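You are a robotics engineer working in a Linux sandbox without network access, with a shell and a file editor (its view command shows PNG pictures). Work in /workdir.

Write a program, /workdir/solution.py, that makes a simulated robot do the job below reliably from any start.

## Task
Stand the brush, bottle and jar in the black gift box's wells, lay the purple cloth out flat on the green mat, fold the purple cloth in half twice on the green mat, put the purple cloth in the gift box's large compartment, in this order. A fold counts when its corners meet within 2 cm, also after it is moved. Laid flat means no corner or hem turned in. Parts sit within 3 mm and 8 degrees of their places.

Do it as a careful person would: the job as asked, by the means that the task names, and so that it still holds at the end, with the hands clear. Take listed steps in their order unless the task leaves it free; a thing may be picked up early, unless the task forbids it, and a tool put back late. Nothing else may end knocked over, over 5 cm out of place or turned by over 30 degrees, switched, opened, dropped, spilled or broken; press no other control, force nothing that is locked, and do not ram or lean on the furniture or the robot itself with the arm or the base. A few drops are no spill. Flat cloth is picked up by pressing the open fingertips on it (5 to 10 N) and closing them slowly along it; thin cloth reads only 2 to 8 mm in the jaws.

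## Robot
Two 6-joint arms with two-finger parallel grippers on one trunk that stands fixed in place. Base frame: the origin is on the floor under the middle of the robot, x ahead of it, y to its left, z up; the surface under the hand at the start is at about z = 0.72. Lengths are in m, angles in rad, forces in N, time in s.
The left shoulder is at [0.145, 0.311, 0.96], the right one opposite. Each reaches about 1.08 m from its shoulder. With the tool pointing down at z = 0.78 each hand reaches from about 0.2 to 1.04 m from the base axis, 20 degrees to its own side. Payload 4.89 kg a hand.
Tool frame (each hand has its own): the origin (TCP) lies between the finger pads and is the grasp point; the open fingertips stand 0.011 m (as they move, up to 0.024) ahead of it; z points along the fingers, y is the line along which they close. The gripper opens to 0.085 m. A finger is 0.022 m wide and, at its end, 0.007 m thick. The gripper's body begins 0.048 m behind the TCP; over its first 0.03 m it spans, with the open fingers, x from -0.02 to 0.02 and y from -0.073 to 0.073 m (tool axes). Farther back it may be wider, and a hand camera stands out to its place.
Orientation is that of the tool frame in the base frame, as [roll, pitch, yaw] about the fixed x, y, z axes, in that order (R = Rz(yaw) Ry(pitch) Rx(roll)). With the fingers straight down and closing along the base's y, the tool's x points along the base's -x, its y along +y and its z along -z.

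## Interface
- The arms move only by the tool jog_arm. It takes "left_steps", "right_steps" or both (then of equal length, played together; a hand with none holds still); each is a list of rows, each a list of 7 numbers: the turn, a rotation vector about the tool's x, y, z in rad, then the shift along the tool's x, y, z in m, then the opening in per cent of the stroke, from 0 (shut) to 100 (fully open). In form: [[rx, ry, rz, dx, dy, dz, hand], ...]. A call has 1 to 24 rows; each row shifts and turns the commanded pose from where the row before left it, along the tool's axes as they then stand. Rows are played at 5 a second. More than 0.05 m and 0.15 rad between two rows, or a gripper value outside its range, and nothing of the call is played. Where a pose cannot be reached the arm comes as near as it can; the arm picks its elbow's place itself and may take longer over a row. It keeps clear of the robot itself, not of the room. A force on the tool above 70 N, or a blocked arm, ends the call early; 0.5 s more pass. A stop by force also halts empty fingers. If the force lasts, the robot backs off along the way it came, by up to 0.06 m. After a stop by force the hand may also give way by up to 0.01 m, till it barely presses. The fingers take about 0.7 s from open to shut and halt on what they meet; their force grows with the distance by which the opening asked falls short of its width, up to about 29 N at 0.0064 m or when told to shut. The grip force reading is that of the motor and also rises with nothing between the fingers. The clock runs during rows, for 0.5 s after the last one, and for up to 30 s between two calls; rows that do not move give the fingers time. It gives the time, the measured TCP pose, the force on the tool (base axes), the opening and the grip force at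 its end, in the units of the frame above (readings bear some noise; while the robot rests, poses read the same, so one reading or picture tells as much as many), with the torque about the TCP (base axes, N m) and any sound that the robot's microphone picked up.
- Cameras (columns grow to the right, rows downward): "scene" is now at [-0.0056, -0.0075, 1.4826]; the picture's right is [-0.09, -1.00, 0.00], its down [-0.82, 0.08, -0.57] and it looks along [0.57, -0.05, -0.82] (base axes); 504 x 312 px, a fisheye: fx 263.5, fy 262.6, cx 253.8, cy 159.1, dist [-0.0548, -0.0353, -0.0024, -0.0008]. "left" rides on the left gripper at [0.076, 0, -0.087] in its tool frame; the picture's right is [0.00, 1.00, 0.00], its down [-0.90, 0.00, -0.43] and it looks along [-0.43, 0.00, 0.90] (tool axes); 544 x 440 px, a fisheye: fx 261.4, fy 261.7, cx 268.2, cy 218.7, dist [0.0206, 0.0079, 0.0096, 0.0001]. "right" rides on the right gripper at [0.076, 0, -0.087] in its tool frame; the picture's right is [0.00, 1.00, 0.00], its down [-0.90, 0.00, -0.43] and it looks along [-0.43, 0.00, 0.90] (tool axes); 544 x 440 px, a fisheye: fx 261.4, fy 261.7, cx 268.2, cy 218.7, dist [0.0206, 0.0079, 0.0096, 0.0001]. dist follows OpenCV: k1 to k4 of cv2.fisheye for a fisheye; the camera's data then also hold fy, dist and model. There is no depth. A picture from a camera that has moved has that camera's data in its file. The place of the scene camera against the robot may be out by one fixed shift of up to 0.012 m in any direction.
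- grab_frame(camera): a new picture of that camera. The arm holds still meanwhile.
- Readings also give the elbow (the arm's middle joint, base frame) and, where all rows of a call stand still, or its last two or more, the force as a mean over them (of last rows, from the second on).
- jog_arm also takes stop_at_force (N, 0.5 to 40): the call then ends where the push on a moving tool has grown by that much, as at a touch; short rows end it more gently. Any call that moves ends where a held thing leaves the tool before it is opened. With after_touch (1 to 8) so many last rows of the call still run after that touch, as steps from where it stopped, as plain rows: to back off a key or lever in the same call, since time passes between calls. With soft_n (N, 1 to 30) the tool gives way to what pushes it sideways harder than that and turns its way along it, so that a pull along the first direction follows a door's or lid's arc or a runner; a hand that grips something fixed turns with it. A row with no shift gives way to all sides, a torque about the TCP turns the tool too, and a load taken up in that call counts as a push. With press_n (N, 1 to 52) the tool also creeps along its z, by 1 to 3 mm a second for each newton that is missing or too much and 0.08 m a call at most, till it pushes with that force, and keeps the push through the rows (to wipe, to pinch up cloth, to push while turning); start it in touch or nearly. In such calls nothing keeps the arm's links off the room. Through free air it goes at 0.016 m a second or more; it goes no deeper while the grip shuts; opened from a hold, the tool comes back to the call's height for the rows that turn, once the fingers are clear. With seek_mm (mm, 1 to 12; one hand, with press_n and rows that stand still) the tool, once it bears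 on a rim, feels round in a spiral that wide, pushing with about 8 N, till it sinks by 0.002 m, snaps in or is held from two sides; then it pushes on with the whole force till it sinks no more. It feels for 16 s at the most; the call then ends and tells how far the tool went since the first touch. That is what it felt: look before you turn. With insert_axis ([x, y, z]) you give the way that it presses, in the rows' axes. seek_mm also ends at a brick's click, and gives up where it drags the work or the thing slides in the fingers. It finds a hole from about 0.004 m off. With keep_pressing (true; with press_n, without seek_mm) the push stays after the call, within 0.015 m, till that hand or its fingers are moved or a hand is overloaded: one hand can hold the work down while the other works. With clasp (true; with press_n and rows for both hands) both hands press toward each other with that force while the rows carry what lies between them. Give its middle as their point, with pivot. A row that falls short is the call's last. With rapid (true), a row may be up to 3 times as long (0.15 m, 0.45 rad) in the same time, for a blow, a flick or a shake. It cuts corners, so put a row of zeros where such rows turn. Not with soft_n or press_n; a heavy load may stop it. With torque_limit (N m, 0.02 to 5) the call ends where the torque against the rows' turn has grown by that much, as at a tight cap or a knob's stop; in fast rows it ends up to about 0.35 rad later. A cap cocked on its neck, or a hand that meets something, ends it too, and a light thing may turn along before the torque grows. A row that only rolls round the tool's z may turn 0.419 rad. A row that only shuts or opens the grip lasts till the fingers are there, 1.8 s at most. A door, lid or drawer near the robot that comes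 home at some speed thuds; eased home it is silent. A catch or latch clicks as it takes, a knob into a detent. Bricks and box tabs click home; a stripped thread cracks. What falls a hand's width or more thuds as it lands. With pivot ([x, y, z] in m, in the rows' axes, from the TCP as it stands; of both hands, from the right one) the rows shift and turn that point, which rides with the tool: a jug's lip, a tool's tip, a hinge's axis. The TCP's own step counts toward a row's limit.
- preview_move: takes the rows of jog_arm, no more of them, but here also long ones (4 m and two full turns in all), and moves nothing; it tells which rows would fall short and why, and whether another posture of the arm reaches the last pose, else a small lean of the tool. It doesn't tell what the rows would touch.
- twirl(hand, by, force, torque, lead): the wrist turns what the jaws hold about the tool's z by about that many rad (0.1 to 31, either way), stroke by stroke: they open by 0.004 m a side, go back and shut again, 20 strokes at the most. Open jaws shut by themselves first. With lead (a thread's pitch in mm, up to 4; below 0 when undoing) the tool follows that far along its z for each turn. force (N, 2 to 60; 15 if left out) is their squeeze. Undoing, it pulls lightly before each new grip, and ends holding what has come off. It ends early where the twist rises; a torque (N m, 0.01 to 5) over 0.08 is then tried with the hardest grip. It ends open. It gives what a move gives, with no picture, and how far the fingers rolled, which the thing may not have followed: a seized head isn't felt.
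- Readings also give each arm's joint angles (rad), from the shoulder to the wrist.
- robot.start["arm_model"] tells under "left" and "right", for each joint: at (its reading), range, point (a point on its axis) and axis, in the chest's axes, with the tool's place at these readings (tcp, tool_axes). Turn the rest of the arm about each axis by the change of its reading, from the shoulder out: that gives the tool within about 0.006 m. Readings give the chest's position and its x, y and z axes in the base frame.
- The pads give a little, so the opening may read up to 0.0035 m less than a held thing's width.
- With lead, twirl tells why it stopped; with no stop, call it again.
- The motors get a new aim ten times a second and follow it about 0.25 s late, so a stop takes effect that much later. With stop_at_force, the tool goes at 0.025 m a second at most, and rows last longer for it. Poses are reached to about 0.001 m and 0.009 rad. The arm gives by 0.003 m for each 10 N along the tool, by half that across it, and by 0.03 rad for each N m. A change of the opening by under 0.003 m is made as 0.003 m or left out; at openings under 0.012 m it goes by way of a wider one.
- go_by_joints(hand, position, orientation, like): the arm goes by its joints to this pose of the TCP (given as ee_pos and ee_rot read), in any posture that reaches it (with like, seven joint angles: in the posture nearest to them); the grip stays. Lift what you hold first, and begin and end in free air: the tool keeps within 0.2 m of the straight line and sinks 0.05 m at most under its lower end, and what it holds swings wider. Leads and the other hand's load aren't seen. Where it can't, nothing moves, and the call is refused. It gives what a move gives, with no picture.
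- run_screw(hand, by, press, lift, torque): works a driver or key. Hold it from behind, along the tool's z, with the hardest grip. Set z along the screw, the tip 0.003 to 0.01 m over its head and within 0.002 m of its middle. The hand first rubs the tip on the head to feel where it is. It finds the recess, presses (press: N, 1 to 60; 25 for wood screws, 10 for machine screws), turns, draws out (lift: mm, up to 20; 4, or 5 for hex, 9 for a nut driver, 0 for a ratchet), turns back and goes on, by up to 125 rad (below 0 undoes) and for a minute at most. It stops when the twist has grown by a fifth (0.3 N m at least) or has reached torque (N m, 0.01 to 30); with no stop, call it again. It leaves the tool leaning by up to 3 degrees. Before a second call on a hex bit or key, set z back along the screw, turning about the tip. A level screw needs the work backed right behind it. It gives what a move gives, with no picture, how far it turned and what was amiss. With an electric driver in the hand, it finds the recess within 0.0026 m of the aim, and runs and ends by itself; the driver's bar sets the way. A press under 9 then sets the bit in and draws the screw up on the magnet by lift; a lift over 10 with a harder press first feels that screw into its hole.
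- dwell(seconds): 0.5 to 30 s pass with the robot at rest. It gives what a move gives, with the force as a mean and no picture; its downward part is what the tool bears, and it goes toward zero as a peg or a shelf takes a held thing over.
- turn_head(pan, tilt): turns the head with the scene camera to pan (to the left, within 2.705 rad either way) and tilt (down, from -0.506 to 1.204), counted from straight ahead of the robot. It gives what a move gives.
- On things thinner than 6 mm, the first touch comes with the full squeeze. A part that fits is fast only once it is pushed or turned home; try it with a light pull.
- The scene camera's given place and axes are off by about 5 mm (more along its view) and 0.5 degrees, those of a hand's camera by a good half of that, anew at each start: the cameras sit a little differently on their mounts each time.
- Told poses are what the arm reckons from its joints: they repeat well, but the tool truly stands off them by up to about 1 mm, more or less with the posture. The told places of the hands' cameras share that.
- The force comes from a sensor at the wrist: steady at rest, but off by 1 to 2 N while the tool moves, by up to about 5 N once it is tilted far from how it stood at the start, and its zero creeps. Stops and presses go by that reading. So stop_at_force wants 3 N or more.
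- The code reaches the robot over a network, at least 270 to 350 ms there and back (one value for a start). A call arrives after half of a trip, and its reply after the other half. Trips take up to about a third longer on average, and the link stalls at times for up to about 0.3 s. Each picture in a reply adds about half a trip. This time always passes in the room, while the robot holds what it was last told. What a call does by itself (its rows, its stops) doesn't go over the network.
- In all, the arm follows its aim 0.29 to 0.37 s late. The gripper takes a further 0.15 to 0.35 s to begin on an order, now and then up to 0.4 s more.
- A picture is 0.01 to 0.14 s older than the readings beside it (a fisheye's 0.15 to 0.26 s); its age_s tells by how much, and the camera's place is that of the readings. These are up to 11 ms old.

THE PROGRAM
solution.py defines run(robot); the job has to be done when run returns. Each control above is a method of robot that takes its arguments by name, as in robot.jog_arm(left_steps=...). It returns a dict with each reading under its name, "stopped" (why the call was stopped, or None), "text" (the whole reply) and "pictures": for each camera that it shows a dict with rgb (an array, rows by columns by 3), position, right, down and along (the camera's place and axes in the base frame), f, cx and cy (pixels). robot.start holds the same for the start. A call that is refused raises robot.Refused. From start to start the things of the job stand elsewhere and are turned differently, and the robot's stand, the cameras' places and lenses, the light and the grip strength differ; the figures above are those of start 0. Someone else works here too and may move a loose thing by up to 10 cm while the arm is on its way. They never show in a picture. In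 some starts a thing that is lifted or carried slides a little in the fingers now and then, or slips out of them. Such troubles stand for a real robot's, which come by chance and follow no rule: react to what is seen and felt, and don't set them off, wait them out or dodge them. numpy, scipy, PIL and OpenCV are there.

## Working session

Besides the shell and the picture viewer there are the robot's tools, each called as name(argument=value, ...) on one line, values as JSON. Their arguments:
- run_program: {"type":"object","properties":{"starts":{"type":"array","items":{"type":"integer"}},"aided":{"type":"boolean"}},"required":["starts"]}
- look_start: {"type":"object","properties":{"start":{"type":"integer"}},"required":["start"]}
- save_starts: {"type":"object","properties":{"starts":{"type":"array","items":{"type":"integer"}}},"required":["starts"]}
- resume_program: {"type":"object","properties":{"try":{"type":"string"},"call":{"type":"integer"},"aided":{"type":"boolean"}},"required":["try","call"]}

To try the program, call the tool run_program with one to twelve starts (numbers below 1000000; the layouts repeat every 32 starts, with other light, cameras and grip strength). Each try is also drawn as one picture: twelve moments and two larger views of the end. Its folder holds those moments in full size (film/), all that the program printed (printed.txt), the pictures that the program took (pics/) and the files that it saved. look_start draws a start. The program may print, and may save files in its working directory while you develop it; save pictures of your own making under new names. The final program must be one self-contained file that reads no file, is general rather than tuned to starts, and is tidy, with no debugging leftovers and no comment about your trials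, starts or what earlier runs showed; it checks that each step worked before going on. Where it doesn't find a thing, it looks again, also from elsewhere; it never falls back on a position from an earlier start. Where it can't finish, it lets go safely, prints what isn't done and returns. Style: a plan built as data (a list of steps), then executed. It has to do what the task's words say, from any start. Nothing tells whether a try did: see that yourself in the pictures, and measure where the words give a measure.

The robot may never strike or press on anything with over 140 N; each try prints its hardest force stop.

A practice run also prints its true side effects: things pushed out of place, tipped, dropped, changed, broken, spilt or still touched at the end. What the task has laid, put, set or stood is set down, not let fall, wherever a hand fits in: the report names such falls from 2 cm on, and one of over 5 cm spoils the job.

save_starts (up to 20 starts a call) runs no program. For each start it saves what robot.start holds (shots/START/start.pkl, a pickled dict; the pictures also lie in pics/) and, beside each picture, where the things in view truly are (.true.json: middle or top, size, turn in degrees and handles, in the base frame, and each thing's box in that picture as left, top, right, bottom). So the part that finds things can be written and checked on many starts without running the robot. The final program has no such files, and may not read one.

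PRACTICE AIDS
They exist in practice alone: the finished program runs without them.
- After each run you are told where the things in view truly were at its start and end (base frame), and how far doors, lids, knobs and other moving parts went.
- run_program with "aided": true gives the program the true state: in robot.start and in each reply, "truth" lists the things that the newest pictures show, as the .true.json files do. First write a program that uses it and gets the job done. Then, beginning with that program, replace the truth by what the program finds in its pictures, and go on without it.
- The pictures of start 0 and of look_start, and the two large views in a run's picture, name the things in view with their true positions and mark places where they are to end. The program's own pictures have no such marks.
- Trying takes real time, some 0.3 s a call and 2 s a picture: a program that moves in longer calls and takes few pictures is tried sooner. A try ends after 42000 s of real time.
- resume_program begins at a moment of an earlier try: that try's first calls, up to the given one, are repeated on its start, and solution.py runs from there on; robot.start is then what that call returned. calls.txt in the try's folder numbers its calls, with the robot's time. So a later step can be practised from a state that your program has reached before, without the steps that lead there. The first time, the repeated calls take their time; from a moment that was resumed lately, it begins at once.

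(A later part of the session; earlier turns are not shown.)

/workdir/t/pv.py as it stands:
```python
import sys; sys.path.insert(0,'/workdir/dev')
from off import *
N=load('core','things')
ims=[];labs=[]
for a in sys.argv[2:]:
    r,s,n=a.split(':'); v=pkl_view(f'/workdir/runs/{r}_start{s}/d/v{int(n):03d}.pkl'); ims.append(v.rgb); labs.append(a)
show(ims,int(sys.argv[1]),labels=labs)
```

```bash
cd /workdir; for s in 34 69 70 72 75 76 79 81 84; do echo "== $s"; sed -n '/flat v/,$p' runs/021_start$s/log.txt | grep "FOLDED1\|take fold\|pinched\|hanging\|carried\|FOLDED2\|reaches" | awk '/FOLDED1/{buf=""} {buf=buf"\n"$0} END{print buf}' | cut -c8-150 | grep -v "^$" | head -14; done
```

```text
== 34
FOLDED1 [(9, [6, -5, -4]), (9, [0, -3, -9])]
     take fold 0.052 (10, 0.026, 0.0058) 0.7
     pinched v 77 [0.0031, 0.0035] [[-128, 66, -17], [125, 77, -17], [111, 87, -6], [-118, 73, -13]]
     reaches [120. 126. 123. 121.]
     hanging v 78 [0.0031, 0.0035] [[0, 58, -135], [0, 64, -137], [16, 85, -117], [-12, 71, -118]]
     carried v 79 [0.0031, 0.0035] [[-134, 58, -5], [-131, 55, -6], [-107, 82, -5], [-121, 69, -1]]
FOLDED2 36 [[-12, -8, 2], [-7, -11, 1], [16, 15, 4], [2, 3, 7]]
FOLDED2 36 [[-11, -8, 2], [-7, -11, 1], [17, 15, 4], [2, 3, 6]]
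     pinched3 v 90 [0.0027] [[-131, 53, -19], [-126, 51, -20], [-103, 76, -18], [-117, 65, -15]]
     hanging3 v 91 [0.0027] [[-1, 49, -140], [1, 44, -140], [29, 65, -122], [-7, 56, -124]]
     carried3 v 92 [0.0027] [[-139, 46, -5], [-137, 36, -4], [-120, 64, -4], [-124, 57, -1]]
FOLDED2 33 [[-9, -5, 16], [-8, -15, 17], [10, 13, 17], [7, 6, 19]]
FOLDED2 33 [[-9, -5, 16], [-8, -15, 17], [10, 13, 17], [7, 6, 19]]
== 69
FOLDED1 [(7, [1, 3, -6]), (2, [-1, -1, -1])]
     take fold 0.06 (10, 0.024, 0.0029) 0.7
     pinched v 97 [0.0039, 0.0065] [[115, 76, -15], [-114, 72, -7], [-115, 70, -6], [112, 76, -9]]
     reaches [118. 115. 117. 115.]
     hanging v 98 [0.0039, 0.0065] [[-8, 74, -122], [-19, 70, -117], [-25, 67, -116], [-2, 72, -118]]
     carried v 99 [0.0039, 0.0065] [[-117, 77, -5], [-116, 74, 6], [-118, 72, 7], [-109, 78, -7]]
FOLDED2 18 [[-3, 1, 3], [-1, -1, 15], [-2, -4, 15], [6, 4, 1]]
FOLDED2 15 [[-2, 1, 4], [-3, -1, 10], [-2, -3, 12], [7, 3, 1]]
     pinched3 v 110 [0.0083] [[-122, 75, -17], [-122, 73, -10], [-115, 73, -12], [-114, 78, -20]]
     hanging3 v 111 [0.0023] [[9, 43, -159], [-2, 41, -157], [-9, 67, -113], [20, 50, -143]]
     carried3 v 112 [0.0029] [[-135, 54, 3], [-134, 54, 5], [-95, 78, 5], [-116, 51, -8]]
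FOLDED2 50 [[-16, -6, 23], [-15, -5, 25], [27, 19, 28], [4, -7, 13]]
FOLDED2 50 [[-16, -6, 23], [-15, -5, 25], [27, 19, 28], [4, -7, 13]]
== 70
FOLDED1 [(3, [-3, -1, 1]), (4, [0, 4, 2])]
     take fold 0.052 (10, 0.026, 0.0075) 0.65
     pinched v 116 [0.0032, 0.0041] [[129, 75, -20], [-125, 75, -19], [-132, 75, -21], [131, 73, -21]]
     reaches [131. 128. 130. 131.]
     hanging v 117 [0.0032, 0.0041] [[3, 79, -130], [-6, 65, -131], [-3, 62, -140], [0, 69, -140]]
     carried v 118 [0.0032, 0.0052] [[-120, 74, -9], [-131, 66, -3], [-136, 65, -7], [-133, 62, -9]]
FOLDED2 17 [[9, 6, 1], [0, -1, 7], [-5, -2, 4], [-3, -4, 1]]
FOLDED2 17 [[9, 6, 1], [0, -1, 7], [-5, -2, 3], [-3, -4, 1]]
     pinched3 v 129 [0.0108] [[-111, 71, -19], [-118, 63, -13], [-124, 62, -16], [-124, 61, -19]]
     hanging3 v 130 [0.0108] [[21, 59, -139], [6, 46, -130], [16, 37, -136], [17, 36, -143]]
     carried3 v 131 [0.0108] [[-129, 66, -5], [-126, 57, -2], [-130, 54, -3], [-131, 47, -6]]
FOLDED2 19 [[0, 10, 15], [4, 1, 17], [-1, -2, 17], [-3, -9, 14]]
FOLDED2 19 [[0, 9, 15], [4, 2, 17], [-1, -2, 17], [-3, -9, 14]]
== 72
FOLDED1 [(4, [0, 2, 3]), (17, [-2, 14, 10])]
     take fold 0.052 (10, 0.026, 0.0029) 0.69
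     pinched v 88 [0.0097, 0.0043] [[113, 86, -9], [-112, 77, -5], [-129, 75, -15], [117, 83, -13]]
     reaches [126. 119. 119. 127.]
     hanging v 89 [0.0097, 0.0043] [[5, 88, -115], [-23, 81, -109], [-16, 75, -132], [-3, 88, -114]]
     carried v 90 [0.0097, 0.0043] [[-106, 93, -6], [-112, 81, 9], [-129, 83, -5], [-114, 93, -5]]
FOLDED2 25 [[9, 6, 1], [3, -5, 16], [-14, -5, 2], [1, 5, 2]]
FOLDED2 26 [[10, 6, 1], [3, -5, 15], [-14, -5, 1], [1, 5, 3]]
     pinched3 v 101 [0.0036] [[-108, 76, -20], [-112, 65, -6], [-130, 62, -20], [-116, 75, -18]]
     hanging3 v 102 [0.0036] [[19, 46, -137], [1, 60, -106], [-5, 57, -134], [14, 44, -135]]
     carried3 v 103 [0.004] [[-122, 64, -8], [-107, 70, 4], [-133, 62, -6], [-129, 65, -6]]
FOLDED2 33 [[-1, -1, 13], [20, 6, 25], [-10, -4, 16], [-8, -1, 16]]
FOLDED2 32 [[-1, -1, 13], [19, 5, 24], [-10, -3, 16], [-8, -1, 16]]
== 75
FOLDED1 [(11, [5, -10, 0]), (4, [0, -2, -4])]
     take fold 0.06 (10, 0.024, 0.0058) 0.74
     pinched v 99 [0.0049, 0.0051] [[-127, 67, -17], [114, 77, -17], [116, 77, -12], [-113, 71, -17]]
     reaches [119. 118. 118. 119.]
     hanging v 100 [0.0049, 0.0049] [[2, 72, -121], [10, 72, -118], [15, 73, -119], [2, 78, -93]]
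     carried v 101 [0.0057, 0.0057] [[-124, 73, -8], [-115, 71, -8], [-105, 79, -8], [-108, 78, -6]]
FOLDED2 20 [[-12, -2, 1], [-2, -4, 1], [8, 4, 1], [6, 2, 3]]
FOLDED2 20 [[-11, -2, 1], [-2, -4, 1], [8, 4, 1], [6, 2, 3]]
     pinched3 v 112 [0.0076] [[-131, 72, -20], [-121, 71, -20], [-112, 77, -20], [-111, 75, -17]]
     hanging3 v 113 [0.0032] [[-12, 67, -140], [30, 58, -136], [33, 48, -139], [-18, 79, -99]]
     carried3 v 114 [0.0041] [[-130, 63, -13], [-128, 52, -12], [-89, 45, -8], [-92, 88, -13]]
FOLDED2 52 [[-20, 1, 13], [-19, -11, 14], [21, -17, 17], [18, 27, 13]]
FOLDED2 53 [[-21, 1, 13], [-19, -10, 14], [21, -17, 16], [19, 26, 13]]
== 76
FOLDED1 [(10, [4, -8, -4]), (13, [2, -3, -12])]
     take fold 0.052 (10, 0.026, 0.0075) 0.64
     pinched v 83 [0.004, 0.0036] [[-130, 76, -21], [128, 72, -21], [127, 74, -10], [-111, 83, -19]]
     reaches [135. 128. 131. 136.]
     hanging v 84 [0.004, 0.0036] [[-13, -69, -136], [-13, -68, -137], [-17, -80, -121], [15, -85, -117]]
     carried v 85 [0.004, 0.0036] [[-134, -69, -5], [-135, -67, -5], [-125, -76, 5], [-109, -82, -8]]
FOLDED2 31 [[-7, 5, 5], [-9, 7, 5], [0, -2, 15], [16, -9, 1]]
FOLDED2 31 [[-7, 5, 4], [-9, 7, 4], [0, -3, 10], [17, -9, 1]]
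     pinched3 v 96 [0.0023] [[-136, -64, -17], [-138, -61, -16], [-128, -72, -11], [-113, -78, -20]]
     hanging3 v 97 [0.0023] [[-6, -71, -141], [-4, -62, -144], [-7, -69, -132], [21, -68, -136]]
     carried3 v 98 [0.0036] [[-137, -72, -6], [-141, -66, -6], [-132, -72, 0], [-128, -74, -11]]
FOLDED2 16 [[-3, -1, 18], [-6, 5, 17], [2, -1, 24], [7, -4, 13]]
FOLDED2 16 [[-3, 0, 18], [-6, 5, 17], [2, -1, 23], [7, -4, 13]]
== 79
FOLDED1 [(14, [5, -10, -7]), (25, [-24, -9, 0])]
     take fold 0.046 (10, 0.026, 0.0058) 0.74
     pinched v 128 [0.0048, 0.0036] [[-130, 70, -18], [130, 75, -18], [131, 61, -16], [-114, 77, -12]]
     reaches [128. 129. 131. 125.]
     hanging v 129 [0.0044, 0.0036] [[-7, 67, -138], [-5, 67, -139], [2, 57, -133], [-11, 72, -121]]
     carried v 130 [0.0036, 0.0036] [[-133, 75, -3], [-131, 73, -5], [-114, 76, -8], [-115, 81, 2]]
FOLDED2 19 [[-9, -1, 5], [-8, -3, 4], [10, 0, 1], [8, 5, 11]]
FOLDED2 20 [[-10, -1, 5], [-8, -3, 3], [10, -1, 1], [8, 5, 10]]
     pinched3 v 141 [0.0027] [[-130, 68, -16], [-128, 66, -17], [-112, 69, -20], [-111, 74, -9]]
     hanging3 v 142 [0.0027] [[3, 64, -135], [6, 69, -133], [12, 65, -131], [-9, 60, -118]]
     carried3 v 143 [0.0027] [[-129, 69, -3], [-124, 72, -4], [-122, 70, -7], [-117, 62, 0]]
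FOLDED2 20 [[-7, -1, 16], [-4, 2, 16], [-1, 0, 13], [12, -2, 21]]
FOLDED2 20 [[-8, -1, 16], [-3, 2, 15], [0, 0, 13], [11, -2, 21]]
== 81
FOLDED1 [(7, [-3, -5, 4]), (5, [-3, -2, 4])]
     take fold 0.06 (10, 0.024, 0.0058) 0.7
     pinched v 82 [0.0052, 0.004] [[-116, 76, -13], [-113, 73, -18], [127, 61, -18], [117, 69, -14]]
     reaches [118. 116. 122. 121.]
     hanging v 83 [0.0052, 0.004] [[-25, 74, -116], [-13, 70, -119], [-2, 75, -121], [11, 78, -111]]
     carried v 84 [0.0052, 0.004] [[-115, 76, -3], [-107, 75, -7], [-103, 77, -7], [-85, 83, -7]]
FOLDED2 36 [[-15, -3, 5], [-6, -2, 1], [1, -1, 1], [20, 6, 1]]
FOLDED2 35 [[-15, -3, 4], [-6, -3, 1], [2, 0, 1], [19, 5, 1]]
     pinched3 v 95 [0.0059] [[-120, 70, -13], [-114, 72, -19], [-107, 75, -19], [-90, 80, -19]]
     hanging3 v 96 [0.0036] [[-20, 75, -112], [2, 64, -127], [17, 63, -127], [30, 65, -116]]
     carried3 v 97 [0.0036] [[-118, 66, -1], [-120, 62, -6], [-117, 63, -7], [-102, 70, -7]]
FOLDED2 21 [[-3, 2, 20], [-6, -4, 14], [-4, -2, 13], [13, 4, 13]]
FOLDED2 21 [[-3, 2, 20], [-6, -4, 14], [-4, -2, 13], [13, 4, 13]]
== 84
FOLDED1 [(8, [1, 6, -5]), (5, [3, 4, -1])]
     take fold 0.052 (10, 0.026, 0.0075) 0.7
     pinched v 85 [0.0055, 0.0053] [[131, 75, -20], [126, 75, -15], [-133, 74, -19], [-130, 72, -20]]
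     reaches [130. 130. 130. 133.]
     hanging v 86 [0.0053, 0.0053] [[3, 68, -142], [9, 68, -134], [-13, 72, -136], [-3, 64, -141]]
     carried v 87 [0.0055, 0.006] [[-131, 72, -8], [-122, 75, -8], [-135, 77, -6], [-135, 73, -7]]
FOLDED2 12 [[-2, -3, 1], [8, 1, 1], [-3, 3, 3], [-4, -2, 2]]
FOLDED2 13 [[-1, -3, 1], [8, 1, 1], [-3, 3, 2], [-4, -2, 2]]
     pinched3 v 98 [0.0035] [[-129, 68, -21], [-119, 71, -21], [-129, 73, -20], [-132, 68, -20]]
     hanging3 v 99 [0.0035] [[2, 66, -142], [6, 64, -138], [-18, 72, -136], [-4, 61, -141]]
     carried3 v 100 [0.0035] [[-134, 70, -4], [-133, 68, -6], [-137, 71, -2], [-137, 66, -4]]
FOLDED2 14 [[-2, -1, 14], [0, -2, 13], [6, 7, 17], [-4, -4, 15]]
FOLDED2 14 [[-2, -1, 15], [0, -2, 13], [6, 7, 16], [-4, -4, 15]]
```

```bash
cd /workdir; sed -n '/FOLDED1/,$p' runs/019_start9/log.txt | cut -c1-170 | tail -22; python3 t/pv.py 3 019:9:68 019:9:69 019:9:70 019:9:71 019:9:73 019:9:74
```

```text
 680.8      carriedD v 64 [0.0041, 0.0053] [[-129, 89, -8], [-118, 86, -1], [-117, 84, -8], [-128, 80, -9]]
 680.8        lean [array([0.  , 0.16]), array([-0.  , -0.15])] [np.float64(0.0097), np.float64(0.0114)] [1.7, 2.5]
 690.0      carriedB v 65 [0.0036, 0.0055] [[-133, 83, -6], [-124, 79, 0], [-120, 80, -7], [-132, 76, -7]]
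 690.0        lean [array([0.01, 0.16]), array([-0.01, -0.15])] [np.float64(0.0097), np.float64(0.0111)] [2.7, 6.6]
 707.9 fold2 v 67 open 0.27 top 19 sides [11  9 13  6] dg [13 10] [[161, 77, 4], [152, 77, 10], [149, 81, 3], [158, 72, 3]]
 707.9      seen 0.26 [143 151 145 148] gaps [1 1 2 0] flaw 142.7
 707.9 FOLDED2 13 [[-5, 3, 4], [3, -1, 10], [7, 1, 3], [-5, -3, 3]]
 719.1      closeup fold2 v 69
 733.4 box 0.92 [ 0.4  0.3 -0. ] 0.2 tilt 0.0
 751.2      press [('right', array([-2.2, -1.2,  8.1]), np.float64(0.0039))]
 753.0      nip [('right', array([1.97, 0.  , 0.  ]), 0.0077, True)]
 753.0 stow pinch ('spine', 0.004, 0.052)
 753.0      pinched3 v 74 [0.0077] [[-104, 70, -12], [-87, 68, -6], [-93, 71, -14], [-105, 65, -14]]
 761.5      hanging3 v 75 [0.0072] [[-22, 70, -107], [-23, 58, -93], [-7, 70, -113], [-12, 69, -108]]
 767.3      carried3 v 76 [0.0072] [[-103, 71, -6], [-88, 62, -2], [-101, 74, -9], [-101, 72, -7]]
 772.9      unpinch [('right', array([ 1.1, -0.6,  1.8]), np.float64(0.0164))]
 784.2 off lead/left [-9.  2.]
 784.2 stowed v 78 open 0.24 top 41 sides [19 20  2  3] dg [ 5 19] [[210, 451, 21], [198, 436, 24], [207, 453, 18], [208, 451, 19]]
 784.2      seen 0.23 [143 151 117 142] gaps [ 3  3  2 -3] flaw 161.2
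 784.2 FOLDED2 20 [[-5, 1, 21], [12, -8, 24], [-3, 4, 18], [-3, 2, 19]]
 794.7      closeup stowed v 80
 794.7 real 6321.769524335861
(880, 1632, 3)
```

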